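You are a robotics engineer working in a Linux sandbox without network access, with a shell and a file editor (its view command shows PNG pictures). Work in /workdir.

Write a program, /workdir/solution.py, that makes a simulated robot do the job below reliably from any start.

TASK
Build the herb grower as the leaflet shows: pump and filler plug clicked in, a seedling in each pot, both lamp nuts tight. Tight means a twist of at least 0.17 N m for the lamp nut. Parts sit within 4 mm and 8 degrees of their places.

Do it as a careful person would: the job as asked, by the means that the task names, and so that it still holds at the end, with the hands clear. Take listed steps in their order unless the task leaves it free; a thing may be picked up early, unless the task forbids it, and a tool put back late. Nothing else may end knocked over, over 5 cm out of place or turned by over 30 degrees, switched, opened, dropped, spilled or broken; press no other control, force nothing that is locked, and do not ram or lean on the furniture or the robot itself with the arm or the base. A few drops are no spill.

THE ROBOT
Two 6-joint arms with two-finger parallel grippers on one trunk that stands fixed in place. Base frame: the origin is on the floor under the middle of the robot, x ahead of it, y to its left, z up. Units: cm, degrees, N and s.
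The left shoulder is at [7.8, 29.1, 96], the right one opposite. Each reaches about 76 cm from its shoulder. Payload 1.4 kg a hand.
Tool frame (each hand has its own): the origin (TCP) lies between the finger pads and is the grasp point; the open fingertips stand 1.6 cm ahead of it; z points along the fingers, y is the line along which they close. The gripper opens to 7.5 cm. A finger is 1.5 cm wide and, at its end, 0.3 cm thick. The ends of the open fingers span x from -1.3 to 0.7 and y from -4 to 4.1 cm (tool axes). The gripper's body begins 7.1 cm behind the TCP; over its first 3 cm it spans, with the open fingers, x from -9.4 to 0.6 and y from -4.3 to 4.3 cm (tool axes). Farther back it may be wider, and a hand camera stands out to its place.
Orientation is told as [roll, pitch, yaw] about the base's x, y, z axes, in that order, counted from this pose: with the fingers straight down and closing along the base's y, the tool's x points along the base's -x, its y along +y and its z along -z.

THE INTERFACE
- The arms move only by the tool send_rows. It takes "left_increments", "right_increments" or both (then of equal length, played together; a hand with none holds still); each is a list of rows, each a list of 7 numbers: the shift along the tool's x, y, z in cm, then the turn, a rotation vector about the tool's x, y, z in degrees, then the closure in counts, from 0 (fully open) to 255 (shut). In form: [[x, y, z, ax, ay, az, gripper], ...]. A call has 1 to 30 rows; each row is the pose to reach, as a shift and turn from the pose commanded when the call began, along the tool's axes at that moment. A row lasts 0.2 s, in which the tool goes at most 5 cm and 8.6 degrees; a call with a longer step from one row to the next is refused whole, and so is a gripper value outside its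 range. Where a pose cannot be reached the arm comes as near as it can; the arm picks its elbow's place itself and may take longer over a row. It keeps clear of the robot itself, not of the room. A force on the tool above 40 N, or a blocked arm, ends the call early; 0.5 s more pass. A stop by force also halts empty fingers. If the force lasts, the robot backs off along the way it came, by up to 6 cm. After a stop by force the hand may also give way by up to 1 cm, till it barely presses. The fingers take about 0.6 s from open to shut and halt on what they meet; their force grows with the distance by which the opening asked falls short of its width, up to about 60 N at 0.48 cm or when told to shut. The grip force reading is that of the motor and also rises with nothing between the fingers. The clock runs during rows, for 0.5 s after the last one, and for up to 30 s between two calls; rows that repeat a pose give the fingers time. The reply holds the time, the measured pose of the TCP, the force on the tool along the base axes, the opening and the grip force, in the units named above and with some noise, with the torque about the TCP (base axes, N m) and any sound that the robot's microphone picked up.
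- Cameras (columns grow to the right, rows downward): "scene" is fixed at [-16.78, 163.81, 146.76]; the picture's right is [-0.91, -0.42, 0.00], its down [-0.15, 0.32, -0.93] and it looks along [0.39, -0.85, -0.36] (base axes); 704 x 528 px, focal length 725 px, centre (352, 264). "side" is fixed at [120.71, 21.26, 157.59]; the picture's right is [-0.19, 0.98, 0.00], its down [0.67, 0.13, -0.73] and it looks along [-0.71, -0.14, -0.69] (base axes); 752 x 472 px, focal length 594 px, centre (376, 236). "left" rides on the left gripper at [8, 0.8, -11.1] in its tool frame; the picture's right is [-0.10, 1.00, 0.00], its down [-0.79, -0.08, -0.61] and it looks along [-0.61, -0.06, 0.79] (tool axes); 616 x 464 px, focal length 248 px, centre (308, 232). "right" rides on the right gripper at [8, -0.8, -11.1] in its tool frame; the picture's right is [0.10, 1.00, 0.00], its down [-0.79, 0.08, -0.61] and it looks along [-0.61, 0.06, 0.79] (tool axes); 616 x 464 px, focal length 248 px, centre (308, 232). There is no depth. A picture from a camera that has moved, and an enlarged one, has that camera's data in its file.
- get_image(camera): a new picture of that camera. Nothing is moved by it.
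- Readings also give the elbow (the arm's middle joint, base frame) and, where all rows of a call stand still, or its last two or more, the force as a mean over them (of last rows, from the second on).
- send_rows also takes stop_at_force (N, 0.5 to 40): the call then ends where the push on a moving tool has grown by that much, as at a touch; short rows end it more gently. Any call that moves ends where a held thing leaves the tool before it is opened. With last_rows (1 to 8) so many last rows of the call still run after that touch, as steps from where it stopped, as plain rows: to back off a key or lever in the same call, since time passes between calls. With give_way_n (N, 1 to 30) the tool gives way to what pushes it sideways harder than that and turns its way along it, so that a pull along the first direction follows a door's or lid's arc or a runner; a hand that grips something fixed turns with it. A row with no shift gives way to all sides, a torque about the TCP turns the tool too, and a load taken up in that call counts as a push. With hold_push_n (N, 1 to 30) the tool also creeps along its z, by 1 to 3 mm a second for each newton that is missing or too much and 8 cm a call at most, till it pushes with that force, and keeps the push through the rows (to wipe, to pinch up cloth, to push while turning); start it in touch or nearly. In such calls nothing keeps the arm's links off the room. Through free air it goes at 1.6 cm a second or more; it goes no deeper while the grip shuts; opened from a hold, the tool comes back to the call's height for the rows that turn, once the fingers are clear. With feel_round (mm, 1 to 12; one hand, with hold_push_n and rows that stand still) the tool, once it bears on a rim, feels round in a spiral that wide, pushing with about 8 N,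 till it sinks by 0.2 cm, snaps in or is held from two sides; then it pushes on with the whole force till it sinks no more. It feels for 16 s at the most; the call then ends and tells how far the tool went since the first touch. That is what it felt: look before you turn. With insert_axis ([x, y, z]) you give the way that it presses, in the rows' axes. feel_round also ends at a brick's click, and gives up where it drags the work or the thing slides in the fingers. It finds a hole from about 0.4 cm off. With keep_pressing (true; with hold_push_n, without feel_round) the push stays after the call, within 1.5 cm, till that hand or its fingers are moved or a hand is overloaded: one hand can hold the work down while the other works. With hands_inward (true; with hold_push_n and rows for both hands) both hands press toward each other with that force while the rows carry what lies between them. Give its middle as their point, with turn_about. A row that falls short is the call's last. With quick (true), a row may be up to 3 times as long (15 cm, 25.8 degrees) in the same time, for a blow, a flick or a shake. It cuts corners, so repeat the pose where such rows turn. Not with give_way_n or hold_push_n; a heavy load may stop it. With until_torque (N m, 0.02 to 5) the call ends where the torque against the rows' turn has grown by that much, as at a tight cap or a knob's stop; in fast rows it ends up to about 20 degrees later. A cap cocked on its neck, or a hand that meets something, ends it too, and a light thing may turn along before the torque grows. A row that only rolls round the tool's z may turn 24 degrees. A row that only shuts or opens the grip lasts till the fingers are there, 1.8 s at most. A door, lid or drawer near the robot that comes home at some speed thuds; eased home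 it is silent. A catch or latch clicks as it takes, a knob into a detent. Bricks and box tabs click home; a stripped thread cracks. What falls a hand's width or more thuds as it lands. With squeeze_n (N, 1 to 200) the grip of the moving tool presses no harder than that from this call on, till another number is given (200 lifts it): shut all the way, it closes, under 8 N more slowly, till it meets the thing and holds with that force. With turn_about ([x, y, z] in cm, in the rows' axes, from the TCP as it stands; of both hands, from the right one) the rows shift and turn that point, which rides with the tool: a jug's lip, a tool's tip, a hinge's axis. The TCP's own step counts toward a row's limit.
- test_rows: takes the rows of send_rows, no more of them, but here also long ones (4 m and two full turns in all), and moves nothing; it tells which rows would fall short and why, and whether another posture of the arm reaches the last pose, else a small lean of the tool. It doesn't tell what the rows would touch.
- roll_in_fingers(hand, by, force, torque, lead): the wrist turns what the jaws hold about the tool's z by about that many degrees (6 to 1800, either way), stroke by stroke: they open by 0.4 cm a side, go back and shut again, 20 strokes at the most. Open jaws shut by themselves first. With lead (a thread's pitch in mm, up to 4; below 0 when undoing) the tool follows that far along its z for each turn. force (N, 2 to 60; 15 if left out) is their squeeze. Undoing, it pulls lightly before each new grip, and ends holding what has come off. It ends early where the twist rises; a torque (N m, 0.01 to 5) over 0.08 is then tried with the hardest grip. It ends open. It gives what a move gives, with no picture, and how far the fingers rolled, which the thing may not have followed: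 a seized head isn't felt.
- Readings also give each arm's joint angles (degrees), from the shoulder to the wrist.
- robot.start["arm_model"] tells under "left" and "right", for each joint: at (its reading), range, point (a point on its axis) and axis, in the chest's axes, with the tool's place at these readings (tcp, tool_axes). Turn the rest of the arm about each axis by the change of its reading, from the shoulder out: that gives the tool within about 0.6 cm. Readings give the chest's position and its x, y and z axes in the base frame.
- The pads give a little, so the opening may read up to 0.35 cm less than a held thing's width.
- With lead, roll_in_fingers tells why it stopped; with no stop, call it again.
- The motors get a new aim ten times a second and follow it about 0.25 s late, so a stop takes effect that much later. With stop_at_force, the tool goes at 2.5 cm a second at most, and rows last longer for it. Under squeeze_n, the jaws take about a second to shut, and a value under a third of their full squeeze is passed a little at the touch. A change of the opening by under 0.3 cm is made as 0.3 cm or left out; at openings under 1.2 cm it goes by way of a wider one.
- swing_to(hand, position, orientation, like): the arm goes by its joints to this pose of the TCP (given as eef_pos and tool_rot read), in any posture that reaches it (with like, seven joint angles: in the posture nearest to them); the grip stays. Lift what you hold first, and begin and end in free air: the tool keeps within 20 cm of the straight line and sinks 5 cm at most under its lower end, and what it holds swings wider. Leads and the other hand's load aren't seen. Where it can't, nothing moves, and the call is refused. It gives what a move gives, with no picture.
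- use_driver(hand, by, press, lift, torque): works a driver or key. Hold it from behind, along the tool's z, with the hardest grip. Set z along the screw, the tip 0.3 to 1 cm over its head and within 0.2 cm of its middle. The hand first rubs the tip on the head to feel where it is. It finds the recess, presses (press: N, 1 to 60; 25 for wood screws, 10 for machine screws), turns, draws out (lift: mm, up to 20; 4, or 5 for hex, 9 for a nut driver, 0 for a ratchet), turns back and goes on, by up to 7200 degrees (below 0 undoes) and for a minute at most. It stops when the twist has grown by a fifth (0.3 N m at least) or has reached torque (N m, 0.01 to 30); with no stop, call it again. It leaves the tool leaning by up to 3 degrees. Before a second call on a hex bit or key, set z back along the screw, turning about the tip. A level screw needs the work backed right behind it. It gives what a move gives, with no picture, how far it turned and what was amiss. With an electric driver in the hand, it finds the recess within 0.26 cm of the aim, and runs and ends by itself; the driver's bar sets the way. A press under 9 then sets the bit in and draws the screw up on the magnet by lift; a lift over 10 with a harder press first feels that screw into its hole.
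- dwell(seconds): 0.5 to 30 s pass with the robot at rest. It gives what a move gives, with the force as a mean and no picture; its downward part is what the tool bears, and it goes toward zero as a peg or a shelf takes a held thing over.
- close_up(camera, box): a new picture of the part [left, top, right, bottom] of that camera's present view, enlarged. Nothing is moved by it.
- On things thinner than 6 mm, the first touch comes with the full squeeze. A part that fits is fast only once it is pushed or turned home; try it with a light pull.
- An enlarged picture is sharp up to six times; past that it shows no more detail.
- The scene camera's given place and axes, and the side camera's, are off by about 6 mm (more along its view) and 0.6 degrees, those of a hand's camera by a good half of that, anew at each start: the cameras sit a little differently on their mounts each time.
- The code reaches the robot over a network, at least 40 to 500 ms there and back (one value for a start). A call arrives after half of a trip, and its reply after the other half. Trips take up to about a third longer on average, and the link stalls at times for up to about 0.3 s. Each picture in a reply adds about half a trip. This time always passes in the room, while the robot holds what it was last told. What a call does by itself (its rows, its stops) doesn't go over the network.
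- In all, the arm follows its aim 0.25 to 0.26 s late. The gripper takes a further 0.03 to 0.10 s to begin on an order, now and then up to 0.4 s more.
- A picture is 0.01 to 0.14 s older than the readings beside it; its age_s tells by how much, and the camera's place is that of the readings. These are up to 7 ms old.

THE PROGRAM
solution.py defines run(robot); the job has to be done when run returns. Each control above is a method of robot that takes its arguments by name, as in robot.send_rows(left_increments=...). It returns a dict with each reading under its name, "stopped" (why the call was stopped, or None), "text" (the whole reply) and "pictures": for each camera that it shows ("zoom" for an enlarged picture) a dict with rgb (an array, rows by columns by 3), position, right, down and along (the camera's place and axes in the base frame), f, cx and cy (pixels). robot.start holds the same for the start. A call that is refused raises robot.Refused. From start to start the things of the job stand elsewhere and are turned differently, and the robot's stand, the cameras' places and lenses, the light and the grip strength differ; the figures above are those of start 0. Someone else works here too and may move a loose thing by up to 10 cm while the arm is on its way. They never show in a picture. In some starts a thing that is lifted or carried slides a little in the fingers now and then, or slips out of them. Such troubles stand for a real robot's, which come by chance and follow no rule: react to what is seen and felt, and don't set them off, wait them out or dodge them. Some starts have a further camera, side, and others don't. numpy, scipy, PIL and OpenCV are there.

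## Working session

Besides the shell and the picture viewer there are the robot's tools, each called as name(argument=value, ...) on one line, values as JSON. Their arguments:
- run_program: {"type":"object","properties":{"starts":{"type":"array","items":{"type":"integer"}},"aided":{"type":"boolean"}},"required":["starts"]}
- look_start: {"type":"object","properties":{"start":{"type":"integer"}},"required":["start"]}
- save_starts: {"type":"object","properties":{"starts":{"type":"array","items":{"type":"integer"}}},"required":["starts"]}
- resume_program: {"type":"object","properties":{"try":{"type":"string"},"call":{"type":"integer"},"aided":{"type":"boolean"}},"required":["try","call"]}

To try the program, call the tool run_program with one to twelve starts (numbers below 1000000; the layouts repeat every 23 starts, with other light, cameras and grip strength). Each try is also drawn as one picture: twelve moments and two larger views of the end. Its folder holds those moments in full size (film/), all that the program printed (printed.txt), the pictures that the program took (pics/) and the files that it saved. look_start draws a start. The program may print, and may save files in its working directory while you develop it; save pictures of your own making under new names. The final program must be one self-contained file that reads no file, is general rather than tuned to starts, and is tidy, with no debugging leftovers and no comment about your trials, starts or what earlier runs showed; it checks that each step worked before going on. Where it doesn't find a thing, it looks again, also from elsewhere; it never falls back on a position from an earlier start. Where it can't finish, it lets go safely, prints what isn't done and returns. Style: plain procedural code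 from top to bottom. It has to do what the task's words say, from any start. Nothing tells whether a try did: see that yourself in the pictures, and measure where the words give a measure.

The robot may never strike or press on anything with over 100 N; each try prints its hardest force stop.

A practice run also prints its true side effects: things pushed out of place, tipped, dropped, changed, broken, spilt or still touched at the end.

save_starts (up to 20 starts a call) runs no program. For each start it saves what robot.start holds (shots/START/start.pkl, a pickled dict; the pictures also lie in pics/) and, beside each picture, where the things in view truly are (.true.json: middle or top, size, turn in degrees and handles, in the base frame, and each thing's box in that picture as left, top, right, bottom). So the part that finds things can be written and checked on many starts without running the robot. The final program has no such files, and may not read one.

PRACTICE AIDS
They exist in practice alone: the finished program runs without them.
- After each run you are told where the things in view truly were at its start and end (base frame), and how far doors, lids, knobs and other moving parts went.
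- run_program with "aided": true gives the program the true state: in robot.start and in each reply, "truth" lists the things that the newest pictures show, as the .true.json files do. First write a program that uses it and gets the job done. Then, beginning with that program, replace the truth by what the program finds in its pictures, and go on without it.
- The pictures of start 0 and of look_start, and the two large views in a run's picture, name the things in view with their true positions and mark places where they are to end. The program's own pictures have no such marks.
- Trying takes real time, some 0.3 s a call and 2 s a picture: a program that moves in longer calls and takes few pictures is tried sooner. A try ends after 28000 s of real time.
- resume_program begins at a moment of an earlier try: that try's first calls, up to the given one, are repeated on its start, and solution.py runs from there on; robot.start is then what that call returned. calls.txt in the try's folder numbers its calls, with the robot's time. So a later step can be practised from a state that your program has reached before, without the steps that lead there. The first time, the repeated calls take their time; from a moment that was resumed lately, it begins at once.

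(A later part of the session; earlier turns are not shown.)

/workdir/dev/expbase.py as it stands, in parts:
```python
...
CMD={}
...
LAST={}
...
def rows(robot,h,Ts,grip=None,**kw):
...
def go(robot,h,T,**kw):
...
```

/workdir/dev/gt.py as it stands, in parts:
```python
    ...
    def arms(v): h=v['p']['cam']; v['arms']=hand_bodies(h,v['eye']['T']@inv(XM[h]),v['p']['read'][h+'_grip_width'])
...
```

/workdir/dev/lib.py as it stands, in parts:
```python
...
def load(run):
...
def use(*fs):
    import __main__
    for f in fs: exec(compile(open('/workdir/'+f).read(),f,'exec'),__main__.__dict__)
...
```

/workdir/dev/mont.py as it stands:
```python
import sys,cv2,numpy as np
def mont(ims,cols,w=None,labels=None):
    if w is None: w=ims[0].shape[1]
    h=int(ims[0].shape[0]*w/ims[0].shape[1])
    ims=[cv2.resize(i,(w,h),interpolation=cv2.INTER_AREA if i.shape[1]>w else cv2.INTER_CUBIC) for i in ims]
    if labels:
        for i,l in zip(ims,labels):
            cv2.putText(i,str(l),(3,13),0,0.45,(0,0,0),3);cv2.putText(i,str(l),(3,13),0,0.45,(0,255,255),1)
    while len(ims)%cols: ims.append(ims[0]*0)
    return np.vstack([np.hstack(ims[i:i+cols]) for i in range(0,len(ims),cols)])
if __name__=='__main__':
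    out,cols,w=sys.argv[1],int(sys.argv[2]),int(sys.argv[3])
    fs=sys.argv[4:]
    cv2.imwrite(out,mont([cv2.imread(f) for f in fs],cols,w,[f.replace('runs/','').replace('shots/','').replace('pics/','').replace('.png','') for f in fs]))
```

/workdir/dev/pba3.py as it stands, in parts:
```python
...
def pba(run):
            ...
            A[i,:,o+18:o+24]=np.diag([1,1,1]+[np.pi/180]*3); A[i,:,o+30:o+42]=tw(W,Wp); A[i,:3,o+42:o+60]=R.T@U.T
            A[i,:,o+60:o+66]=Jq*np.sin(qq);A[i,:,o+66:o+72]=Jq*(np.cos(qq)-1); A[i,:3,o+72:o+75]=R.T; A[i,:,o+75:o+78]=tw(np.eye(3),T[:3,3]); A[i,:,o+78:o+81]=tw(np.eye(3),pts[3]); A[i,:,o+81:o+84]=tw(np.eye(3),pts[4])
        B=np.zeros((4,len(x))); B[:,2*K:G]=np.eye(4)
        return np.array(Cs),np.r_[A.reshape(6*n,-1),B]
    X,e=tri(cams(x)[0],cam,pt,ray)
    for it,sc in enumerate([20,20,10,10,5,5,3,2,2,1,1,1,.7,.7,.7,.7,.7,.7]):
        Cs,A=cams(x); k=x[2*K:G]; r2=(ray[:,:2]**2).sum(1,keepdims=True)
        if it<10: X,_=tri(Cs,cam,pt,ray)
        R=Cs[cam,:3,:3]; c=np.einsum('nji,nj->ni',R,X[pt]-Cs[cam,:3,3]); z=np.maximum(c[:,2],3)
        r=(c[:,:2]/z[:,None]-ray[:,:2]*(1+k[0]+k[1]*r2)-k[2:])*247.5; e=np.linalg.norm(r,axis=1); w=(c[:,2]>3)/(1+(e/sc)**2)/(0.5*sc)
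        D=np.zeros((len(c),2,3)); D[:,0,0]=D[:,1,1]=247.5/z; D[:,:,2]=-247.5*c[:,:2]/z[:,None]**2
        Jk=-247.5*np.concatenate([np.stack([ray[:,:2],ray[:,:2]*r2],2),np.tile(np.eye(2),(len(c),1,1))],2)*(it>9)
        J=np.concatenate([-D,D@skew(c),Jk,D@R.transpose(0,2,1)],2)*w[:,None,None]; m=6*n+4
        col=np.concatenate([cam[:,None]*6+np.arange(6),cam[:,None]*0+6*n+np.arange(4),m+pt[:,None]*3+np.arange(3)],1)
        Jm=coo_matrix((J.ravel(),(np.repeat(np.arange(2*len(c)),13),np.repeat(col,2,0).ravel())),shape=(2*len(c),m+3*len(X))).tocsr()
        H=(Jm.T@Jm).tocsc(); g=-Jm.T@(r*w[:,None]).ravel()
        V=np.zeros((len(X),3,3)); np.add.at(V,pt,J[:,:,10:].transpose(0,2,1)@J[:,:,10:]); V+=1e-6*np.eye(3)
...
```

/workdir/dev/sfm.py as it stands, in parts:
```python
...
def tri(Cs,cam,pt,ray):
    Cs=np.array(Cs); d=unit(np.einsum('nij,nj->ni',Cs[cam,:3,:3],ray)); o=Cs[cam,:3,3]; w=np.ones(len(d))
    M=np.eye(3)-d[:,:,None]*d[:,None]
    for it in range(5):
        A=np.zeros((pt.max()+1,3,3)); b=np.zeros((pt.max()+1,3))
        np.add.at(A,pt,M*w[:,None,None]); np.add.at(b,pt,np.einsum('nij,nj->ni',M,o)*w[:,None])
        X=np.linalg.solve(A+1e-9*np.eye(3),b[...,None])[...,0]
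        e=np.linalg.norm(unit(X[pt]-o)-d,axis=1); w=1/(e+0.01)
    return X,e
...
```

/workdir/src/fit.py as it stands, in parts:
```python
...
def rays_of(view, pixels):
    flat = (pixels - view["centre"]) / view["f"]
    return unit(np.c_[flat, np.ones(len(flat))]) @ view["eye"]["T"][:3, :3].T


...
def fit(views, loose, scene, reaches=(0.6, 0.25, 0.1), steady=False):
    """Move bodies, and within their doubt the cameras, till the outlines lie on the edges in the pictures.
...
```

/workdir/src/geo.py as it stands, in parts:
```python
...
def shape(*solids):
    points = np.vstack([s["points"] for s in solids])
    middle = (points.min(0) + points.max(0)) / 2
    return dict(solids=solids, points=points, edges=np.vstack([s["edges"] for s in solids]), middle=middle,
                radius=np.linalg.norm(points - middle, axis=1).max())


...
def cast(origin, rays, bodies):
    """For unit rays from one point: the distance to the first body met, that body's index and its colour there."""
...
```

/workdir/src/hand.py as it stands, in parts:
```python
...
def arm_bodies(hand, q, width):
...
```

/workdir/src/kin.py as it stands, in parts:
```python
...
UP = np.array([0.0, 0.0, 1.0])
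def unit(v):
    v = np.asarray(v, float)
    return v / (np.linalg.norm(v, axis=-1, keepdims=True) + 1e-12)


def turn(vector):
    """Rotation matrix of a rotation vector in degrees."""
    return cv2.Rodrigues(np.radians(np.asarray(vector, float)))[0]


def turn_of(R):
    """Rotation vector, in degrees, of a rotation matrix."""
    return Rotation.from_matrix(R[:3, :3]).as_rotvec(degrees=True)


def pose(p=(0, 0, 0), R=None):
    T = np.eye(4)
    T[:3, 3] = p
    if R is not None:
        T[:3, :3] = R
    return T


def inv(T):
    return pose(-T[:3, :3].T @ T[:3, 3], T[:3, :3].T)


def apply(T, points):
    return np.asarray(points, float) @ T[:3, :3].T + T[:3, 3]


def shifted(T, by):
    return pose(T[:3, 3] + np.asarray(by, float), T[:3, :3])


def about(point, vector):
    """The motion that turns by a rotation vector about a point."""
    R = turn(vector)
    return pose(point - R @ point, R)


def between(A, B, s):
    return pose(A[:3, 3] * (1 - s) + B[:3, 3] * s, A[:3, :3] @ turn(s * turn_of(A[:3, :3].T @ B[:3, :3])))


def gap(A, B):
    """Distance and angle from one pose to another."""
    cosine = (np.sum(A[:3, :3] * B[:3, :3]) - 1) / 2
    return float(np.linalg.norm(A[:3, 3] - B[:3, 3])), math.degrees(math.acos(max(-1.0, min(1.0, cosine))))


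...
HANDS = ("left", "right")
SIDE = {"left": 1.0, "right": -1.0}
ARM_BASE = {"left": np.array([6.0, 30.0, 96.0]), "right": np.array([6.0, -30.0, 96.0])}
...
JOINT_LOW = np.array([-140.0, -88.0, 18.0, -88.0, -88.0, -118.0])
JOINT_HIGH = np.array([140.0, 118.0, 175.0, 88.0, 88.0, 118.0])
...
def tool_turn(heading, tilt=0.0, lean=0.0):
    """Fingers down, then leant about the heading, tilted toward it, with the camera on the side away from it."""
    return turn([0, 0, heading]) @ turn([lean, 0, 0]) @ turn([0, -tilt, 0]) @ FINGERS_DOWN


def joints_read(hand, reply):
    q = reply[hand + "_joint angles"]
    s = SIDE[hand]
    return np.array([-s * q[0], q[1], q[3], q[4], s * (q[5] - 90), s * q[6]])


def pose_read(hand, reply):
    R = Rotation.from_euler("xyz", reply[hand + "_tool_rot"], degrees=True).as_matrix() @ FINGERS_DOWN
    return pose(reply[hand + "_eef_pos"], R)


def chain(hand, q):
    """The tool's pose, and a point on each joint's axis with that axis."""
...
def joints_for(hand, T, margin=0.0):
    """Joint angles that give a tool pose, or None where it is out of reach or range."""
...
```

run_program(starts=[0], aided=true)

```text
start 0: the program ran to its end; ended at 74 s after 62 calls; force stops 0; side effects: none; picture: runs/009_start0/film.png
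truly, at the start (base frame, cm): grower tank middle [52.0, 12.5, 77.9], turned -90.0 degrees; pot deck middle [64.5, 39.5, 76.4], turned -90.0 degrees; grow pot middle [42.3, 58.2, 75.8], turned 177.0 degrees; seedling plug middle [41.0, -22.0, 78.2], turned -85.0 degrees; grow pot middle [54.0, 43.0, 77.0], turned -90.0 degrees; seedling plug middle [46.2, -14.8, 78.2], turned -53.0 degrees; grow pot middle [43.6, 36.9, 77.0], turned -158.0 degrees; seedling plug middle [37.6, -27.7, 77.3], turned -103.0 degrees; grow pot middle [42.2, 14.3, 77.0], turned -91.0 degrees; seedling plug middle [66.8, -31.1, 77.3], turned -44.0 degrees; lamp post middle [60.6, -17.5, 76.4], turned -90.0 degrees; lamp post middle [60.6, -24.0, 76.4], turned -90.0 degrees; lamp bar middle [66.8, 5.0, 75.7], turned -90.0 degrees; water pump middle [48.1, 51.5, 76.2], turned -147.0 degrees; filler plug middle [37.0, 44.8, 74.9], turned 141.0 degrees; lamp nut middle [57.6, -10.5, 75.5], turned -115.0 degrees
truly, at the end (base frame, cm): grower tank middle [52.0, 12.5, 77.9], turned -90.0 degrees; pot deck middle [64.5, 39.5, 76.4], turned -90.0 degrees; grow pot middle [42.3, 58.2, 75.8], turned 177.0 degrees; seedling plug middle [41.0, -22.0, 78.2], turned -85.0 degrees; grow pot middle [54.0, 43.0, 77.0], turned -90.0 degrees; seedling plug middle [46.2, -14.8, 78.2], turned -53.0 degrees; grow pot middle [43.6, 36.9, 77.0], turned -158.0 degrees; seedling plug middle [37.6, -27.7, 77.3], turned -103.0 degrees; grow pot middle [42.2, 14.3, 77.0], turned -91.0 degrees; seedling plug middle [66.8, -31.1, 77.3], turned -44.0 degrees; lamp post middle [60.6, -17.5, 76.4], turned -90.0 degrees; lamp post middle [60.6, -24.0, 76.4], turned -90.0 degrees; lamp bar middle [66.8, 5.0, 75.7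], turned -90.0 degrees; water pump middle [48.1, 51.5, 76.2], turned -147.0 degrees; filler plug middle [37.0, 44.8, 74.9], turned 141.0 degrees; lamp nut middle [57.6, -10.5, 75.5], turned -115.0 degrees
M [0.1, -0.01, 0.02] 
press -0.6 t 54.4 d [-0.01 -0.01 -0.04] r [ 0.1 -0.   0. ] F [-1.3, 0.9, 2.7] [-1.06, 0.14, 2.41] M [0.07, 0.02, 0.02] 
press -0.8 t 55.5 d [-0.01 -0.02 -0.05] r [ 0.1 -0.   0. ] F [-1.5, 0.5, 3.2] [-1.5, -0.21, 3.49] M [0.07, -0.01, 0.03] 
press -0.6 t 56.7 d [-0.01 -0.02 -0.04] r [ 0.1 -0.   0. ] F [-2.1, 0.0, 3.2] [-1.14, 0.07, 2.64] M [0.1, -0.02, 0.04] 
press -0.4 t 57.9 d [-0.01 -0.02 -0.03] r [ 0.1 -0.   0. ] F [-0.3, -0.2, 4.5] [-0.79, -0.47, 2.83] M [0.09, 0.04, 0.03] 
press -0.2 t 59.1 d [-0.01 -0.02 -0.02] r [ 0.1 -0.   0. ] F [-0.2, -0.3, 2.7] [-0.7, -0.42, 2.18] M [0.12, 0.01, 0.05] 
press 0.0 t 60.2 d [-0.01 -0.01  0.  ] r [ 0.1 -0.   0. ] F [-0.4, -0.4, 1.3] [0.05, -0.48, 1.04] M [0.05, 0.02, 0.0] 
press 0.2 t 61.4 d [-0.01 -0.01  0.02] r [ 0.1 -0.   0. ] F [-0.2, -0.5, 0.9] [0.13, -0.52, -0.16] M [0.04, 0.0, -0.01] 
press 0.4 t 62.6 d [-0.07  0.01  0.  ] r [0.1 0.2 0. ] F [1.3, 0.0, -0.2] [0.43, -0.38, -1.09] M [-0.04, 0.01, 0.01] 
press 0.6 t 63.8 d [-0.27  0.07  0.05] r [0.4 0.6 0.1] F [0.1, 0.5, -0.9] [0.54, -0.05, -0.83] M [0.02, 0.0, 0.01] 
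press 1.6 t 65.0 d [-0.36  0.08  1.02] r [0.4 0.6 0.1] F [0.0, -0.6, -0.8] [-0.04, 0.05, -1.28] M [-0.02, 0.0, 0.01] 
time: 69.6
left_eef_pos: [58.3, 30.05, 90.23]
left_tool_rot: [-0.1, -15.4, 0.1]
left_ft_force: [0.1, 0.3, -0.2]
left_mean force: [-0.15, 0.03, -0.03]
left_moment: [0.01, -0.02, 0.01]
left_grip_width: 7.5
left_grip_force: 0.0
left_joint angles: [-0.1, 67.6, 0.0, 16.5, 80.5, 89.9, 0.0]
left_elbow: [32.41, 30.01, 106.09]
right_eef_pos: [50.14, -45.19, 75.92]
right_tool_rot: [-0.2, -25.2, -14.9]
right_ft_force: [-5.1, 0.7, 11.2]
right_mean force: [-3.78, 0.36, 7.67]
right_moment: [0.41, 0.03, 0.16]
right_grip_width: 7.5
right_grip_force: 0.0
right_joint angles: [-19.2, 44.3, 0.0, 97.1, 13.5, 88.4, -3.9]
right_elbow: [25.3, -36.71, 114.91]
right joints allow a turn about the tool's z of: [120.0, -110.0]
chest position: [-0.03, 0.01, 95.99]
chest axes: [[1.0, 0.0, 0.0003], [0.0, 1.0, -0.0002], [-0.0003, 0.0002, 1.0]]
hold t 69.6 d [ 0.04 -0.03 -0.19] r [ 0.3 -0.1  0. ] F [-5.1, 0.7, 11.2] [-3.78, 0.36, 7.67] M [0.41, 0.03, 0.16] 
dwell t 71.1 d [ 0.04 -0.03 -0.19] r [ 0.3 -0.1  0. ] F [-6.0, 0.5, 10.4] [-5.71, 0.61, 11.5] M [0.4, 0.0, 0.17] 
dwell t 72.7 d [ 0.04 -0.03 -0.19] r [ 0.3 -0.1  0. ] F [-5.4, -0.1, 11.5] [-5.61, 0.28, 11.42] M [0.39, -0.03, 0.18] 
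up3 t 74.3 d [-0.14  0.08  0.02] r [0.5 0.4 0.1] F [0.7, -0.1, -0.5] [1.27, -0.36, -0.66] M [0.02, 0.01, 0.0]
```

```bash
cd /workdir; grep -v "^left_\|^right_\|^chest" runs/009_start0/printed.txt | cut -c1-150 | head -52
```

```text
/workdir/runs/009_start0 True 2
mm 0.29667019844055176
arrive t 2.7 d [-0.22 -0.04  0.12] r [-0.2 -0.   0.3] F [-3.4, -0.4, -1.7] None M [0.0, -0.03, 0.06] 
dwell t 3.8 d [-0.22  0.    0.14] r [-0.2 -0.   0.4] F [-2.0, -0.2, -0.2] [-1.43, -0.37, -0.17] M [0.03, 0.01, 0.01] 
dwell t 4.9 d [-0.22  0.    0.14] r [-0.2 -0.   0.4] F [-1.3, -0.6, 0.0] [-1.35, 0.01, -0.14] M [0.0, 0.03, -0.01] 
dwell t 6.0 d [-0.22  0.    0.14] r [-0.2 -0.   0.4] F [-1.1, 1.0, -0.8] [-1.27, 0.17, -0.23] M [0.0, 0.01, 0.0] 
dwell t 7.0 d [-0.22  0.    0.14] r [-0.2 -0.   0.4] F [-2.4, 0.5, 0.1] [-1.4, -0.1, -0.6] M [-0.01, -0.01, 0.0] 
step 0 0.05 t 7.8 d [-0.22  0.    0.14] r [-0.2 -0.   0.4] F [-1.1, 0.0, -0.7] [-1.4, -0.1, -0.6] M [0.0, 0.03, 0.02] 
step 0 0.10 t 8.6 d [0.02 0.01 0.16] r [-0.2 -0.2  0.4] F [-1.2, -0.1, -0.2] [-1.4, -0.1, -0.6] M [0.0, -0.01, -0.02] 
step 0 0.15 t 9.4 d [0.02 0.01 0.17] r [-0.2 -0.2  0.4] F [-1.8, 0.6, -0.5] [-1.4, -0.1, -0.6] M [-0.01, 0.05, 0.04] 
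step 0 0.20 t 10.1 d [0.02 0.01 0.17] r [-0.2 -0.2  0.4] F [-0.6, 1.3, -1.9] [-1.4, -0.1, -0.6] M [-0.03, 0.01, 0.03] 
step 0 0.15 t 10.9 d [0.02 0.01 0.17] r [-0.2 -0.2  0.4] F [-1.1, 0.1, -0.1] [-1.4, -0.1, -0.6] M [-0.02, 0.01, 0.03] 
step 0 0.10 t 11.7 d [0.02 0.01 0.17] r [-0.2 -0.2  0.4] F [-0.7, 0.4, 0.0] [-1.4, -0.1, -0.6] M [0.0, -0.02, 0.01] 
step 0 0.05 t 12.5 d [ 0.04 -0.01  0.19] r [-0.2 -0.2  0.4] F [-0.2, -0.8, -0.1] [-1.4, -0.1, -0.6] M [-0.04, 0.0, 0.04] 
step 0 0.00 t 13.3 d [ 0.04 -0.01  0.18] r [-0.2 -0.2  0.4] F [0.8, -0.2, 0.1] [-1.4, -0.1, -0.6] M [-0.02, 0.01, 0.01] 
step 1 0.05 t 14.0 d [0.04 0.03 0.18] r [-0.2 -0.2  0.3] F [0.2, -0.2, 0.4] [-1.4, -0.1, -0.6] M [0.02, 0.02, 0.03] 
step 1 0.10 t 14.8 d [0.04 0.06 0.18] r [-0.2 -0.2  0.4] F [0.3, -0.3, -0.3] [-1.4, -0.1, -0.6] M [-0.02, 0.01, 0.01] 
step 1 0.15 t 15.6 d [0.04 0.05 0.18] r [-0.2 -0.2  0.4] F [1.2, -0.3, 0.3] [-1.4, -0.1, -0.6] M [0.01, 0.04, 0.02] 
step 1 0.20 t 16.4 d [-0.01  0.12  0.1 ] r [-0.1 -0.1  0.3] F [-2.8, 0.6, -0.6] [-1.4, -0.1, -0.6] M [0.02, -0.06, -0.05] 
step 1 0.15 t 17.2 d [-0.01  0.16  0.12] r [-0.1 -0.2  0.3] F [-0.3, -0.6, 0.5] [-1.4, -0.1, -0.6] M [-0.03, -0.02, 0.0] 
step 1 0.10 t 17.9 d [-0.01  0.14  0.12] r [-0.1 -0.2  0.3] F [-0.1, 0.0, -0.1] [-1.4, -0.1, -0.6] M [0.02, 0.04, 0.02] 
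step 1 0.05 t 18.7 d [-0.02  0.01  0.12] r [-0.1 -0.2  0.2] F [0.4, 0.7, 0.4] [-1.4, -0.1, -0.6] M [0.0, -0.02, -0.02] 
step 1 0.00 t 19.5 d [-0.02  0.05  0.12] r [-0.1 -0.2  0.2] F [0.3, -0.1, -0.4] [-1.4, -0.1, -0.6] M [-0.01, 0.0, -0.02] 
step 2 0.05 t 20.3 d [-0.02  0.05  0.12] r [-0.1 -0.2  0.2] F [0.0, -0.1, 0.8] [-1.4, -0.1, -0.6] M [-0.02, -0.01, 0.04] 
step 2 0.10 t 21.1 d [-0.02  0.05  0.12] r [-0.1 -0.2  0.2] F [-0.3, -0.1, 0.4] [-1.4, -0.1, -0.6] M [0.01, 0.0, 0.01] 
step 2 0.15 t 21.9 d [0.02 0.06 0.12] r [-0.1 -0.1  0.3] F [-0.6, -0.2, 0.6] [-1.4, -0.1, -0.6] M [0.01, 0.0, -0.02] 
step 2 0.20 t 22.6 d [0.02 0.06 0.12] r [-0.1 -0.1  0.3] F [-0.4, -0.6, -0.7] [-1.4, -0.1, -0.6] M [-0.03, 0.01, 0.04] 
step 2 0.15 t 23.4 d [0.02 0.06 0.12] r [-0.1 -0.1  0.3] F [-0.6, -0.5, -0.4] [-1.4, -0.1, -0.6] M [0.02, -0.01, 0.04] 
step 2 0.10 t 24.2 d [0.02 0.06 0.12] r [-0.1 -0.1  0.3] F [0.1, 0.5, 0.8] [-1.4, -0.1, -0.6] M [0.0, -0.01, 0.0] 
step 2 0.05 t 25.0 d [0.02 0.01 0.1 ] r [-0.1 -0.1  0.2] F [-0.1, 0.8, 0.2] [-1.4, -0.1, -0.6] M [0.04, 0.01, -0.01] 
step 2 -0.00 t 25.8 d [0.02 0.04 0.11] r [-0.1 -0.2  0.2] F [-0.2, 0.4, 0.1] [-1.4, -0.1, -0.6] M [0.0, 0.05, -0.01] 
[ 0.   64.07 24.04 76.89  0.   -0.  ]
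far t 26.9 d [0.43 0.12 0.68] r [-0.2 -1.6  0. ] F [2.4, -0.4, 0.3] [-1.4, -0.1, -0.6] M [0.01, -0.05, 0.04] 
far t 28.5 d [0.09 0.05 0.58] r [-0.1 -0.8  0.1] F [-5.2, -0.1, -1.3] [-4.94, 0.0, -0.89] M [-0.01, -0.06, -0.05] 
None
far t 29.3 d [-0.83  0.08  0.05] r [-0.1 -0.   0.1] F [-1.9, -0.5, 0.2] [-4.94, 0.0, -0.89] M [-0.01, -0.06, 0.02] 
far t 30.9 d [-0.82  0.05  0.09] r [-0.1 -0.1  0.1] F [0.9, -0.2, -0.9] [-0.15, 0.01, 0.03] M [-0.05, -0.01, 0.0] 
None
far t 31.6 d [-1.82  0.05  0.09] r [-0.1 -0.1  0.1] F [-0.7, -0.7, 0.7] [-0.15, 0.01, 0.03] M [-0.02, 0.02, 0.01] 
far t 33.2 d [-1.82  0.05  0.09] r [-0.1 -0.1  0.1] F [-0.4, 0.3, 0.9] [-0.34, -0.12, 0.0] M [-0.01, -0.03, 0.03] 
None
far t 34.0 d [-2.72 -0.08  0.14] r [-0.1 -0.3 -0. ] F [-1.3, 0.8, 0.6] [-0.34, -0.12, 0.0] M [0.03, -0.07, -0.03] 
far t 35.6 d [-2.71  0.03  0.19] r [-0.1 -0.3  0.1] F [-0.3, -0.8, -1.2] [-0.53, 0.1, -0.06] M [-0.02, 0.0, -0.02] 
arrive t 38.0 d [-0.09 -0.11  0.17] r [-0.3  0.2  0. ] F [2.4, 0.1, -0.2] [0.11, 0.02, 0.03] M [-0.03, 0.08, 0.01] 
STOPPED stopped in row 14 (right hand): the force on the tool changed by as much as was asked; the commanded pose now lies on the row's line, as far a
time: 41.4
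right joints allow a turn about the tool's z of: [120.0, -110.0]
stopped in row 14 (right hand): the force on the tool changed by as much as was asked; the commanded pose now lies on the row's line, as far along as 
touch t 41.4 d [0. 0. 0.] r [0. 0. 0.] F [0.4, 0.0, 2.4] [0.11, 0.02, 0.03] M [0.12, -0.01, -0.03] stopped in row 14 (right hand): the force on the to
dwell t 43.0 d [-0.01 -0.01  0.  ] r [ 0.1 -0.   0. ] F [-0.1, -0.1, 1.4] [-0.22, -0.41, 0.94] M [0.02, 0.05, 0.0] 
dwell t 44.5 d [-0.01 -0.01  0.  ] r [ 0.1 -0.   0. ] F [0.0, -0.5, 0.3] [0.09, -0.28, 0.61] M [0.04, 0.02, 0.02] 
dwell t 46.1 d [-0.01 -0.01  0.  ] r [ 0.1 -0.   0. ] F [-0.9, -0.1, 0.2] [-0.14, -0.46, 0.47] M [0.06, 0.0, 0.01] 
```

```bash
cd /workdir; grep "^stopped" runs/009_start0/printed.txt; cat > dev/e5.py <<'E'
def err(h,T):
    P=pose_read(h,LAST); return np.r_[P[:3,3]-T[:3,3],turn_of(P[:3,:3]@T[:3,:3].T)]
def main(robot):
    rng=np.random.default_rng(0); h='left'
    res={}
    for mode in ('none','d2','d1','iter','approach'):
      for k in range(6):
        T=pose([rng.uniform(48,56),rng.uniform(10,40),rng.uniform(89,94)],tool_turn(rng.uniform(-40,20),rng.uniform(25,45))); go(robot,h,T); e=[err(h,T)]
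        if mode in('d2','d1'):
          for rep in range(2):
            C=T if rep==0 else shifted(CMD[h],-e[-1][:3])
            q=joints_for(h,C,-5); amp=np.array([.4,.8,-.8,.8,.6,.6])
            seq=[1,1,-.8,-.8,.65,.65,-.5,-.5,.4,.4,-.3,-.3,.2,.2,0] if mode=='d2' else [1.5,-1.3,1.1,-1,.85,-.7,.6,-.5,.4,-.3,.2,0]
            rows(robot,h,[chain(h,q+amp*s)[0] for s in seq]); e.append(err(h,T))
        if mode=='iter':
            for i in range(5): rows(robot,h,[shifted(CMD[h],-0.8*e[-1][:3])]*2); e.append(err(h,T))
        if mode=='approach':
            for i in range(3):
                C=T if i==0 else shifted(CMD[h],-e[-1][:3])
                rows(robot,h,[shifted(C,[0,0,z]) for z in (1,2,2,1.5,1.1,.8,.5,.3,.15,0)]); e.append(err(h,T))
        res.setdefault(mode,[]).append(e)
      print(mode); print(np.sqrt((np.array(res[mode])**2).mean(0)))
E
cat src/kin.py dev/expbase.py dev/e5.py > solution.py
```

```text
stopped in row 14 (right hand): the force on the tool changed by as much as was asked; the commanded pose now lies on the row's line, as far along as the tool got
```

run_program(starts=[2], aided=true)

```text
start 2: the program ran to its end; ended at 221 s after 102 calls; force stops 0; side effects: none; picture: runs/010_start2/film.png
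truly, at the start (base frame, cm): grower tank middle [52.0, 7.5, 77.9], turned -90.0 degrees; pot deck middle [64.5, 34.5, 76.4], turned -90.0 degrees; grow pot middle [53.4, 56.2, 76.1], turned -54.0 degrees; seedling plug middle [36.3, -25.8, 77.3], turned 5.0 degrees; grow pot middle [53.4, 36.1, 77.0], turned -131.0 degrees; seedling plug middle [56.6, -43.6, 77.3], turned -40.0 degrees; grow pot middle [42.6, 13.3, 77.0], turned -62.0 degrees; seedling plug middle [40.9, -39.6, 75.5], turned 135.0 degrees; grow pot middle [40.3, 29.7, 77.0], turned 133.0 degrees; seedling plug middle [50.8, -44.8, 77.3], turned -175.0 degrees; lamp post middle [60.6, -22.5, 76.4], turned -90.0 degrees; lamp post middle [60.6, -29.0, 76.4], turned -90.0 degrees; lamp bar middle [66.8, 0.0, 75.7], turned -90.0 degrees; water pump middle [44.5, 52.2, 75.3], turned 72.0 degrees; filler plug middle [44.2, 40.3, 75.8], turned -68.0 degrees; lamp nut middle [49.7, -29.0, 75.5], turned -50.0 degrees
truly, at the end (base frame, cm): grower tank middle [52.0, 7.5, 77.9], turned -90.0 degrees; pot deck middle [64.5, 34.5, 76.4], turned -90.0 degrees; grow pot middle [53.4, 56.2, 76.1], turned -54.0 degrees; seedling plug middle [36.3, -25.8, 77.3], turned 5.0 degrees; grow pot middle [53.4, 36.1, 77.0], turned -131.0 degrees; seedling plug middle [56.6, -43.6, 77.3], turned -40.0 degrees; grow pot middle [42.6, 13.3, 77.0], turned -62.0 degrees; seedling plug middle [40.9, -39.6, 75.5], turned 135.0 degrees; grow pot middle [40.3, 29.7, 77.0], turned 133.0 degrees; seedling plug middle [50.8, -44.8, 77.3], turned -175.0 degrees; lamp post middle [60.6, -22.5, 76.4], turned -90.0 degrees; lamp post middle [60.6, -29.0, 76.4], turned -90.0 degrees; lamp bar middle [66.8, 0.0, 75.7], turned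 -90.0 degrees; water pump middle [44.5, 52.2, 75.3], turned 72.0 degrees; filler plug middle [44.2, 40.3, 75.8], turned -68.0 degrees; lamp nut middle [49.7, -29.0, 75.5], turned -50.0 degrees
none
[[0.16 0.14 0.17 0.19 0.19 0.28]]
d2
[[0.13 0.19 0.27 0.26 0.17 0.42]
 [0.04 0.07 0.13 0.1  0.12 0.12]
 [0.05 0.07 0.2  0.17 0.11 0.09]]
d1
[[0.14 0.2  0.25 0.09 0.25 0.3 ]
 [0.05 0.1  0.1  0.14 0.16 0.12]
 [0.05 0.06 0.08 0.17 0.15 0.12]]
iter
[[0.09 0.14 0.28 0.21 0.39 0.41]
 [0.05 0.04 0.15 0.16 0.34 0.31]
 [0.04 0.04 0.08 0.17 0.35 0.32]
 [0.06 0.03 0.12 0.16 0.26 0.3 ]
 [0.05 0.02 0.14 0.13 0.23 0.32]
 [0.04 0.03 0.13 0.16 0.28 0.31]]
approach
[[0.17 0.13 0.28 0.15 0.39 0.35]
 [0.08 0.05 0.32 0.21 0.18 0.28]
 [0.08 0.06 0.18 0.2  0.25 0.24]
 [0.11 0.06 0.17 0.19 0.25 0.21]]
```

```bash
cd /workdir
cat > src/arms.py <<'E'


# ---------------------------------------------------------------- where an arm truly is

JOB = {}
ARMS = {}

# An arm's faults: joint zeros, sag per N m, backlash, the slack of joint 5, the arm's stand and the camera's seat.
ZEROS, SAG, LASH, SLACK, STAND, SEAT = (slice(a, b) for a, b in ((0, 6), (6, 12), (12, 18), (18, 19), (19, 25), (25, 31)))
USUAL_FAULTS = np.r_[[0] * 6, 0, 0.04, 0.04, 0.3, 0.3, 0.3, [-0.06] * 6, 0.2, [0] * 12]
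FAULT_DOUBT = np.r_[1.5, 2, 2, 5, 5, 5, 0.01, 0.02, 0.02, [0.15] * 3, [0.05] * 6, 0.1,
                    [1.5] * 3, 0.7, 0.7, 0.01, [0.3] * 6]


def begin(robot):
    JOB.clear()
    JOB.update(robot=robot, scene=[], lenses={}, fixed={})
    for camera, picture in robot.start["pictures"].items():
        height, width = picture["rgb"].shape[:2]
        JOB["lenses"][camera] = dict(f=picture["f"], size=np.array([width, height]), tint=np.ones(3),
                                     centre=np.array([picture["cx"], picture["cy"]]) - 0.5)
    for hand in HANDS:
        read = pose_read(hand, robot.start)
        ARMS[hand] = dict(command=read, way=np.zeros(6), counts=0, load=None, faults=USUAL_FAULTS.copy(),
                          mount=inv(read) @ camera_read(robot.start["pictures"][hand]))
    note(robot.start)


def camera_read(picture):
    axes = np.array([picture["right"], picture["down"], picture["along"]]).T
    return pose(picture["position"], Rotation.from_matrix(axes).as_matrix())


def weight_torques(hand, q):
    """What the arm's own weight does to each joint, roughly, in N m."""
    T, places, axes = chain(hand, q)
    centres = np.array([places[1], (places[1] + places[2]) / 2, (places[2] + places[3]) / 2,
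                        places[4] + 5 * axes[4], places[4], apply(T, [-4.2, 0, -9])])
    borne = np.triu(np.tile([0, 1.5, 1.0, 0.45, 0.4, 0.7], (6, 1))) * 0.0981
    levers = borne @ centres - borne.sum(1)[:, None] * places
    return axes[:, 1] * levers[:, 0] - axes[:, 0] * levers[:, 1]


def fault_effects(hand, q, way):
    """The matrix that takes an arm's faults to the errors of its joint readings."""
    torques = weight_torques(hand, q)
    return np.c_[np.eye(6), np.diag(torques), np.diag(way), np.eye(6)[4] * np.tanh(torques / 0.1), np.zeros((6, 12))]


def stand_of(hand):
    stand = ARMS[hand]["faults"][STAND]
    return shifted(about(ARM_BASE[hand], stand[3:]), stand[:3])


def seat_of(hand):
    seat = ARMS[hand]["faults"][SEAT]
    return pose(seat[:3], turn(seat[3:]))


def note(reply):
    """Take a reply's readings, and work out where the arms and their loads truly are."""
    JOB["reply"] = reply
    for hand, arm in ARMS.items():
        q = joints_read(hand, reply)
        true = q + fault_effects(hand, q, arm["way"]) @ arm["faults"]
        arm.update(q=q, true=true, read=pose_read(hand, reply), stand=stand_of(hand), width=reply[hand + "_grip_width"],
                   force=np.array(reply.get(hand + "_mean force", reply[hand + "_ft_force"])),
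                   moment=np.array(reply[hand + "_moment"]))
        arm["unstand"] = inv(arm["stand"])
        arm["mend"] = arm["stand"] @ chain(hand, true)[0] @ inv(chain(hand, q)[0])
        arm["T"] = arm["mend"] @ arm["read"]
        if arm["load"]:
            arm["load"]["T"] = arm["T"] @ arm["grasp"]


def ask(control, **arguments):
    reply = getattr(JOB["robot"], control)(**arguments)
    note(reply)
    return reply


def reach(hand, T, margin=3.0):
    """True joint angles for a true tool pose, or None where they or their readings would be out of range."""
    arm = ARMS[hand]
    q = joints_for(hand, arm["unstand"] @ T, margin)
    if q is None:
        return None
    read = q - arm["faults"][ZEROS]
    return q if np.all((read > JOINT_LOW + margin) & (read < JOINT_HIGH - margin)) else None


def tool_at(hand, q):
    return ARMS[hand]["stand"] @ chain(hand, q)[0]


def robot_bodies(hand, q=None, width=None):
    arm = ARMS[hand]
    bodies = arm_bodies(hand, arm["true"] if q is None else q, arm["width"] if width is None else width)
    return [dict(body, T=arm["stand"] @ body["T"]) for body in bodies]


# ---------------------------------------------------------------- moving an arm

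def counts_for(width):
    return int(np.clip(round((7.5 - width) * 34.3), 0, 255))


def commands_for(hand, path):
    """The poses to command for a path of true joint angles."""
    arm = ARMS[hand]
    commands = []
    for before, q in zip([arm["true"]] + path, path):
        arm["way"] = np.clip(arm["way"] + (q - before) / 0.4, -1, 1)
        commands.append(chain(hand, q - fault_effects(hand, q, arm["way"]) @ arm["faults"])[0])
    return commands


def in_steps(start, poses, length=4.8, degrees=8.4):
    """The poses, with more between them wherever a step would be longer than allowed."""
    steps = []
    for A, B in zip([start] + poses, poses):
        count = max(1, math.ceil(max(np.divide(gap(A, B), (length, degrees)))))
        steps += [between(A, B, (i + 1) / count) for i in range(count)]
    return steps


def send(commands, **options):
    """Play commanded poses for one hand or both. Gives the reason for a stop, or None."""
    commands = {hand: in_steps(ARMS[hand]["command"], poses) for hand, poses in commands.items()}
    count = max(map(len, commands.values()))
    for first in range(0, count, 30):
        rows = {}
        for hand, poses in commands.items():
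            arm = ARMS[hand]
            batch = [poses[min(i, len(poses) - 1)] for i in range(first, min(first + 30, count))]
            steps = [inv(arm["command"]) @ T for T in batch]
            rows[hand + "_increments"] = [[*D[:3, 3].tolist(), *turn_of(D).tolist(), arm["counts"]] for D in steps]
            arm["command"] = batch[-1]
        stopped = ask("send_rows", **rows, **options)["stopped"]
        if stopped:
            for hand in commands:
                ARMS[hand]["command"] = ARMS[hand]["read"]
            return stopped
    return None


def follow(hand, path, **options):
    return send({hand: commands_for(hand, path)}, **options)


def by_joints(hand, a, b, length=3.5, degrees=7.0):
    """A path that turns all joints evenly from one set of angles to another."""
    poses = [chain(hand, a + (b - a) * s)[0] for s in np.linspace(0, 1, 5)]
    count = max(1, math.ceil(4 * np.max([np.divide(gap(A, B), (length, degrees)) for A, B in zip(poses, poses[1:])])))
    return [a + (b - a) * (i + 1) / count for i in range(count)]
E
cat > src/calib.py <<'E'


# ---------------------------------------------------------------- learning the arms' faults from pictures of the room

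def landmarks(view):
    """Describe the distinct spots of a picture that aren't on the robot."""
    grey = cv2.cvtColor(view["rgb"], cv2.COLOR_RGB2GRAY)
    spots, marks = cv2.SIFT_create(2000, contrastThreshold=0.015).detectAndCompute(grey, (~view["hidden"]).astype(np.uint8))
    if len(spots) < 2:
        return np.zeros((2, 2)), np.zeros((2, 128), np.float32)
    flat = (np.array([spot.pt for spot in spots]) - 0.25 - view["centre"]) / view["f"]
    return flat, np.sqrt(marks / marks.sum(1, keepdims=True))


def tracks(views, spots, slack):
    """Spots that several views share: each sighting's view, the spot's number and its place in the picture plane."""
    first = np.cumsum([0] + [len(flat) for flat, _ in spots])
    rays = [unit(np.c_[flat, np.ones(len(flat))]) @ view["eye"]["T"][:3, :3].T for view, (flat, _) in zip(views, spots)]
    links = []
    for i, j in itertools.combinations(range(len(views)), 2):
        likeness = spots[i][1] @ spots[j][1].T
        a, b = np.arange(len(likeness)), likeness.argmax(1)
        best = likeness[a, b]
        keep = best >= likeness.max(0)[b]
        likeness[a, b] = 0
        keep &= 1 - best < 0.65 * (1 - likeness.max(1))
        base = views[j]["eye"]["T"][:3, 3] - views[i]["eye"]["T"][:3, 3]
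        keep &= np.abs((unit(np.cross(base, rays[i])) * rays[j][b]).sum(1)) < slack
        a, b = a[keep], b[keep]
        if slack > 0.02:
            agree = cv2.findEssentialMat(spots[i][0][a], spots[j][0][b], np.eye(3), cv2.RANSAC, 0.99, 0.004)[1] \
                if len(a) >= 14 else None
            if agree is None or agree.sum() < 13:
                continue
            a, b = a[agree.ravel() > 0], b[agree.ravel() > 0]
        links.append(np.c_[a + first[i], b + first[j]])
    links = np.vstack(links).T
    graph = sparse.coo_matrix((np.ones(links.shape[1]), tuple(links)), shape=(first[-1], first[-1]))
    seen = np.repeat(np.arange(len(views)), np.diff(first)), connected_components(graph, directed=False)[1]
    return sift_tracks((*seen, np.vstack([flat for flat, _ in spots])), np.ones(first[-1], bool))


def sift_tracks(sightings, keep):
    where, which, flat = sightings
    pairs = np.unique(np.c_[which, where][keep], axis=0)
    keep = keep & (np.bincount(pairs[:, 0], minlength=which.max() + 1)[which] >= 3)
    return where[keep], np.unique(which[keep], return_inverse=True)[1], flat[keep]


def sum_by(which, values):
    total = np.zeros((which.max() + 1, *values.shape[1:]))
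    np.add.at(total, which, values)
    return total


def cross_rays(cameras, sightings):
    """The points where the sight lines of each spot meet, and by what angle each line misses."""
    where, which, flat = sightings
    origins = cameras[where, :3, 3]
    rays = unit(np.einsum("nij,nj->ni", cameras[where, :3, :3], np.c_[flat, np.ones(len(flat))]))
    misses = np.ones(len(rays))
    for _ in range(4):
        M = (np.eye(3) - rays[:, :, None] * rays[:, None]) / (misses[:, None, None] + 0.01)
        points = np.linalg.solve(sum_by(which, M) + 1e-9 * np.eye(3), sum_by(which, M @ origins[..., None]))[..., 0]
        misses = np.linalg.norm(unit(points[which] - origins) - rays, axis=1)
    return points, misses


def place_cameras(views, jitter):
    """Set the views' cameras by the arms' faults. Gives them, and how they move with the faults and the jitter."""
    size = len(USUAL_FAULTS)
    effects = np.zeros((len(views), 6, 2 * size + jitter.size))
    for i, view in enumerate(views):
        hand, first = view["camera"], size * HANDS.index(view["camera"])
        stand, errors = stand_of(hand), fault_effects(hand, view["q"], view["way"])
        T, places, axes = chain(hand, view["q"] + errors @ ARMS[hand]["faults"] + jitter[i])
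        C = view["eye"]["T"] = stand @ T @ inv(chain(hand, view["q"])[0]) @ view["read"] @ seat_of(hand)
        places, axes = np.vstack([places, [ARM_BASE[hand]] * 3]), np.vstack([axes, np.eye(3)])
        turns = np.r_[np.radians(np.cross(axes, C[:3, 3] - apply(stand, places))).T, axes.T]
        own = effects[i, :, first:first + size]
        own[:] = turns[:, :6] @ errors
        own[:, STAND], own[:, SEAT] = np.c_[np.eye(6, 3), turns[:, 6:]], np.kron(np.eye(2), C[:3, :3])
        effects[i, :, 2 * size + 6 * i:2 * size + 6 * i + 6] = turns[:, :6]
    return np.array([view["eye"]["T"] for view in views]), effects.reshape(6 * len(views), -1)


def adjust(views, sightings, jitter, widths):
    """Bundle adjustment of the arms' faults. Gives the spots whose place came out surely."""
    where, which, flat = sightings
    firmness = np.r_[FAULT_DOUBT, FAULT_DOUBT, np.full(jitter.size, 0.08)] ** -2.0
    points = None
    for width in np.array(widths) / views[0]["f"]:
        cameras, effects = place_cameras(views, jitter)
        if points is None or width > 0.005:
            points = cross_rays(cameras, sightings)[0]
        R, offset = cameras[where, :3, :3], points[which] - cameras[where, :3, 3]
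        local = np.einsum("nji,nj->ni", R, offset)
        depth = np.maximum(local[:, 2:], 3)
        misses = flat - local[:, :2] / depth
        trust = (local[:, 2] > 3) / (1 + (misses ** 2).sum(1) / width ** 2)
        weight = (trust / (0.6 * width))[:, None]
        pull = (R[:, :, :2].transpose(0, 2, 1) - (local[:, :2] / depth)[..., None] * R[:, None, :, 2]) * (weight / depth)[..., None]
        swing = -np.concatenate([pull, np.radians(np.cross(offset[:, None], pull))], axis=2)
        rows = np.arange(len(flat) + 1)
        by_point = sparse.bsr_matrix((pull, which, rows)).tocsr()
        by_camera = sparse.bsr_matrix((swing, where, rows), shape=(2 * len(flat), 6 * len(views))).tocsr()
        spread = np.linalg.inv(sum_by(which, pull.transpose(0, 2, 1) @ pull) + 1e-6 * np.eye(3))
        loose = sparse.bsr_matrix((spread, np.arange(len(points)), np.arange(len(points) + 1))).tocsr()
        shared, wanted = by_camera.T @ by_point, (misses * weight).ravel()
        H = effects.T @ (by_camera.T @ by_camera - shared @ loose @ shared.T).toarray() @ effects
        g = effects.T @ (by_camera.T @ wanted - shared @ (loose @ (by_point.T @ wanted)))
        unusual = np.concatenate([ARMS[hand]["faults"] - USUAL_FAULTS for hand in HANDS] + [jitter.ravel()])
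        change = np.linalg.solve(H + np.diag(firmness), g - firmness * unusual)
        for hand, step in zip(HANDS, change[:-jitter.size].reshape(2, -1)):
            ARMS[hand]["faults"] += step
        jitter += change[-jitter.size:].reshape(-1, 6)
        points += (loose @ (by_point.T @ wanted - shared.T @ (effects @ change))).reshape(-1, 3)
    return points[(np.trace(spread, axis1=1, axis2=2) < 0.3 ** 2) & (np.bincount(which, trust > 0.4) >= 3)]


def plane_through(points):
    middle = points.mean(0)
    normal = np.linalg.svd(points - middle, full_matrices=False)[2][2]
    return middle, normal * np.sign(normal[2])


def main_plane(points, thickness, suits):
    """The plane that most points lie in, among those whose upward normal suits: a point, that normal and the points."""
    chance = np.random.default_rng(0)
    best = np.zeros(len(points), bool)
    for a, b, c in points[chance.integers(len(points), size=(3000, 3))]:
        normal = unit(np.cross(b - a, c - a))
        if normal @ normal > 0.5 and suits(normal * np.sign(normal[2])):
            best = max(best, np.abs((points - a) @ normal) < thickness, key=np.sum)
    for _ in range(4):
        middle, normal = plane_through(points[best])
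        best = np.abs((points - middle) @ normal) < thickness
    return middle, normal, points[best]


def calibrate(views):
    """Learn the arms' faults and make the table top level. Gives points on the surfaces around."""
    spots = [landmarks(view) for view in views]
    jitter = np.zeros((len(views), 6))
    for slack, widths in ((0.25, (30, 20, 20, 10, 10, 5, 5, 3, 2, 1, 1)), (0.008, (2, 1, 0.7, 0.7, 0.7))):
        sightings = tracks(views, spots, slack)
        misses = cross_rays(place_cameras(views, jitter)[0], sightings)[1]
        points = adjust(views, sift_tracks(sightings, misses < 1.5 * slack), jitter, widths)
    near = points[(np.linalg.norm(points[:, :2], axis=1) < 110) & (points[:, 2] > 50)]
    middle, normal, _ = main_plane(near, 0.2, lambda normal: normal[2] > 0.995)
    level = about(middle, np.degrees(np.cross(normal, UP)))
    for hand in HANDS:
        stand = level @ stand_of(hand)
        ARMS[hand]["faults"][STAND] = np.r_[apply(stand, ARM_BASE[hand]) - ARM_BASE[hand], turn_of(stand)]
    place_cameras(views, jitter)
    note(JOB["reply"])
    JOB["table"] = middle[2]
    return apply(level, points)
E
sed -i '1s/.*/import itertools\nimport math/' src/kin.py
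cat > dev/tcal.py <<'E'
from lib import *
import time
use('src/kin.py','src/geo.py','src/hand.py','src/arms.py','src/fit.py','src/calib.py')
def hidden(view):
    h,w=view['rgb'].shape[:2]; u,v=np.meshgrid(np.arange(3.5,w,8),np.arange(3.5,h,8))
    who=cast(view['eye']['T'][:3,3],rays_of(view,np.c_[u.ravel(),v.ravel()]),view['arms'])[1].reshape(u.shape)
    return cv2.resize(cv2.dilate((who>=0).astype(np.uint8),np.ones((5,5))),(w,h),interpolation=cv2.INTER_NEAREST)>0
def setup(s):
    class R: start=pickle.load(open(f'shots/{s}/start.pkl','rb'))
    begin(R); L,P=load(f'runs/007_start{s}'); P=[p for p in P if p['f']<250]; V=[]; prev={}
    for p in P:
        h=p['cam']; note(p['read']); q=ARMS[h]['q']
        v=dict(rgb=cv2.imread(p['file'])[...,::-1].copy(),f=p['f'],centre=np.array([p['cx'],p['cy']])-.5,eye=dict(T=ARMS[h]['mend']@p['C']),camera=h,q=q,way=np.sign(q-prev.get(h,q)),read=p['C'],arms=robot_bodies('left')+robot_bodies('right')); prev[h]=q
        v['hidden']=hidden(v); V.append(v)
    return R,V
if __name__=='__main__':
  for s in range(4):
    R,V=setup(s); F=[]
    rng=np.random.default_rng(0)
    Q={h:[q for q in (joints_for(h,pose([rng.uniform(38,66),SIDE[h]*rng.uniform(-5,55),rng.uniform(76,90)],tool_turn(rng.uniform(-60,60),rng.uniform(0,60))),3) for _ in range(200)) if q is not None] for h in HANDS}
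    for sub in (V[0:12]+V[36:48],V[12:24]+V[48:60],V[24:36]+V[60:72]):
        begin(R); t=time.time(); X=calibrate(sub); print(s,len(X),round(time.time()-t,1),JOB['table'].round(2),np.histogram(X[:,2]-JOB['table'],np.arange(-1.35,1.7,.3))[0],ARMS['left']['faults'][SEAT],ARMS['right']['faults'][SEAT])
        F.append(np.array([tool_at(h,q+fault_effects(h,q,q*0)@ARMS[h]['faults']) for h in HANDS for q in Q[h]]))
    for A,B in ((F[0],F[1]),(F[1],F[2])):
        a,b=A[:,:3,3]-A[:,:3,3].mean(0),B[:,:3,3]-B[:,:3,3].mean(0); r=Rotation.align_vectors(a,b)[0]
        print('   gauge',r.as_rotvec(degrees=True),'pos',(a-r.apply(b)).std(0),'ang',np.mean([gap(x,pose(R=r.as_matrix())@y)[1] for x,y in zip(A,B)]).round(2))
E
OMP_NUM_THREADS=1 python dev/tcal.py
```

```text
0 381 17.0 75.79 [ 4 11  6 12 26  8 10  7 11  9] [ 0.29 -0.1   0.14  0.12 -0.07 -0.15] [-0.04 -0.09  0.08  0.09  0.1   0.07]
0 390 24.1 81.16 [ 1  7  2  5 29  4 10 11  7  2] [ 0.32 -0.07  0.12 -0.02 -0.06 -0.15] [-0.07 -0.14  0.17  0.15  0.03  0.04]
0 414 22.5 75.71 [ 8  5  6  6 26 10  7  8 10 11] [ 0.35 -0.05  0.04  0.03 -0.1  -0.19] [-0.09 -0.23 -0.03  0.11  0.04  0.06]
   gauge [ 0.03  1.76 -0.01] pos [0.03 0.07 0.05] ang 0.17
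   gauge [ 1.05 -0.12 -0.01] pos [0.05 0.09 0.05] ang 0.15
1 314 9.4 74.9 [ 3  2  2  3 27  4  7  3  6  5] [ 0.04 -0.29  0.06  0.23  0.04  0.01] [ 0.26  0.11 -0.17  0.08 -0.16 -0.2 ]
1 394 9.0 75.46 [ 5  5  8  9 20 14  5  6  6  5] [ 0.01 -0.21  0.07  0.23 -0.02 -0.04] [ 0.19  0.15 -0.3   0.11 -0.13 -0.16]
1 383 11.8 76.13 [ 4  7  4 12 20  7  6 10  9  7] [ 0.04 -0.25 -0.05  0.14  0.09  0.05] [ 0.27  0.04 -0.11  0.03 -0.13 -0.17]
   gauge [-0.16 -4.44 -0.03] pos [0.05 0.05 0.06] ang 0.15
   gauge [ 2.9  -3.92  0.11] pos [0.04 0.12 0.1 ] ang 0.17
2 486 14.1 75.65 [ 7  8 14 10 25 18 16  8  3  5] [ 0.09 -0.01  0.09 -0.1   0.04  0.01] [ 0.22  0.05 -0.33 -0.29  0.17  0.09]
2 502 11.5 76.24 [ 2  7 13 17 19  8  5  9  9  7] [ 0.08  0.03  0.1  -0.16 -0.07 -0.07] [ 0.2  -0.02 -0.41 -0.17  0.2   0.14]
2 583 17.3 81.02 [13 13  3  7 25 10  5  4  9  2] [ 0.04  0.02  0.01 -0.16 -0.03 -0.04] [ 0.23  0.   -0.44 -0.22  0.22  0.13]
   gauge [ 2.49  0.04 -0.12] pos [0.02 0.04 0.04] ang 0.13
   gauge [-1.   -1.2   0.07] pos [0.03 0.1  0.03] ang 0.08
3 280 10.4 75.48 [ 1  2  1  6 22  4  7  3 11  8] [ 0.12 -0.36 -0.05 -0.28  0.16  0.11] [-0.16 -0.08 -0.1  -0.39  0.15  0.2 ]
3 237 12.7 76.06 [ 8  1 10  2 18  7  6  8  3  6] [ 0.17 -0.27 -0.25 -0.31  0.17  0.08] [-0.44 -0.15 -0.42 -0.42  0.09  0.21]
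3 245 11.9 76.11 [11  5  2  5 16  6  8 10  9  1] [ 0.15 -0.37 -0.26 -0.35  0.11  0.05] [-0.35 -0.24 -0.17 -0.43  0.2   0.27]
   gauge [2.62 0.87 0.47] pos [0.35 0.42 0.18] ang 0.64
   gauge [-2.28 -3.46 -0.01] pos [0.12 0.1  0.1 ] ang 0.31
```

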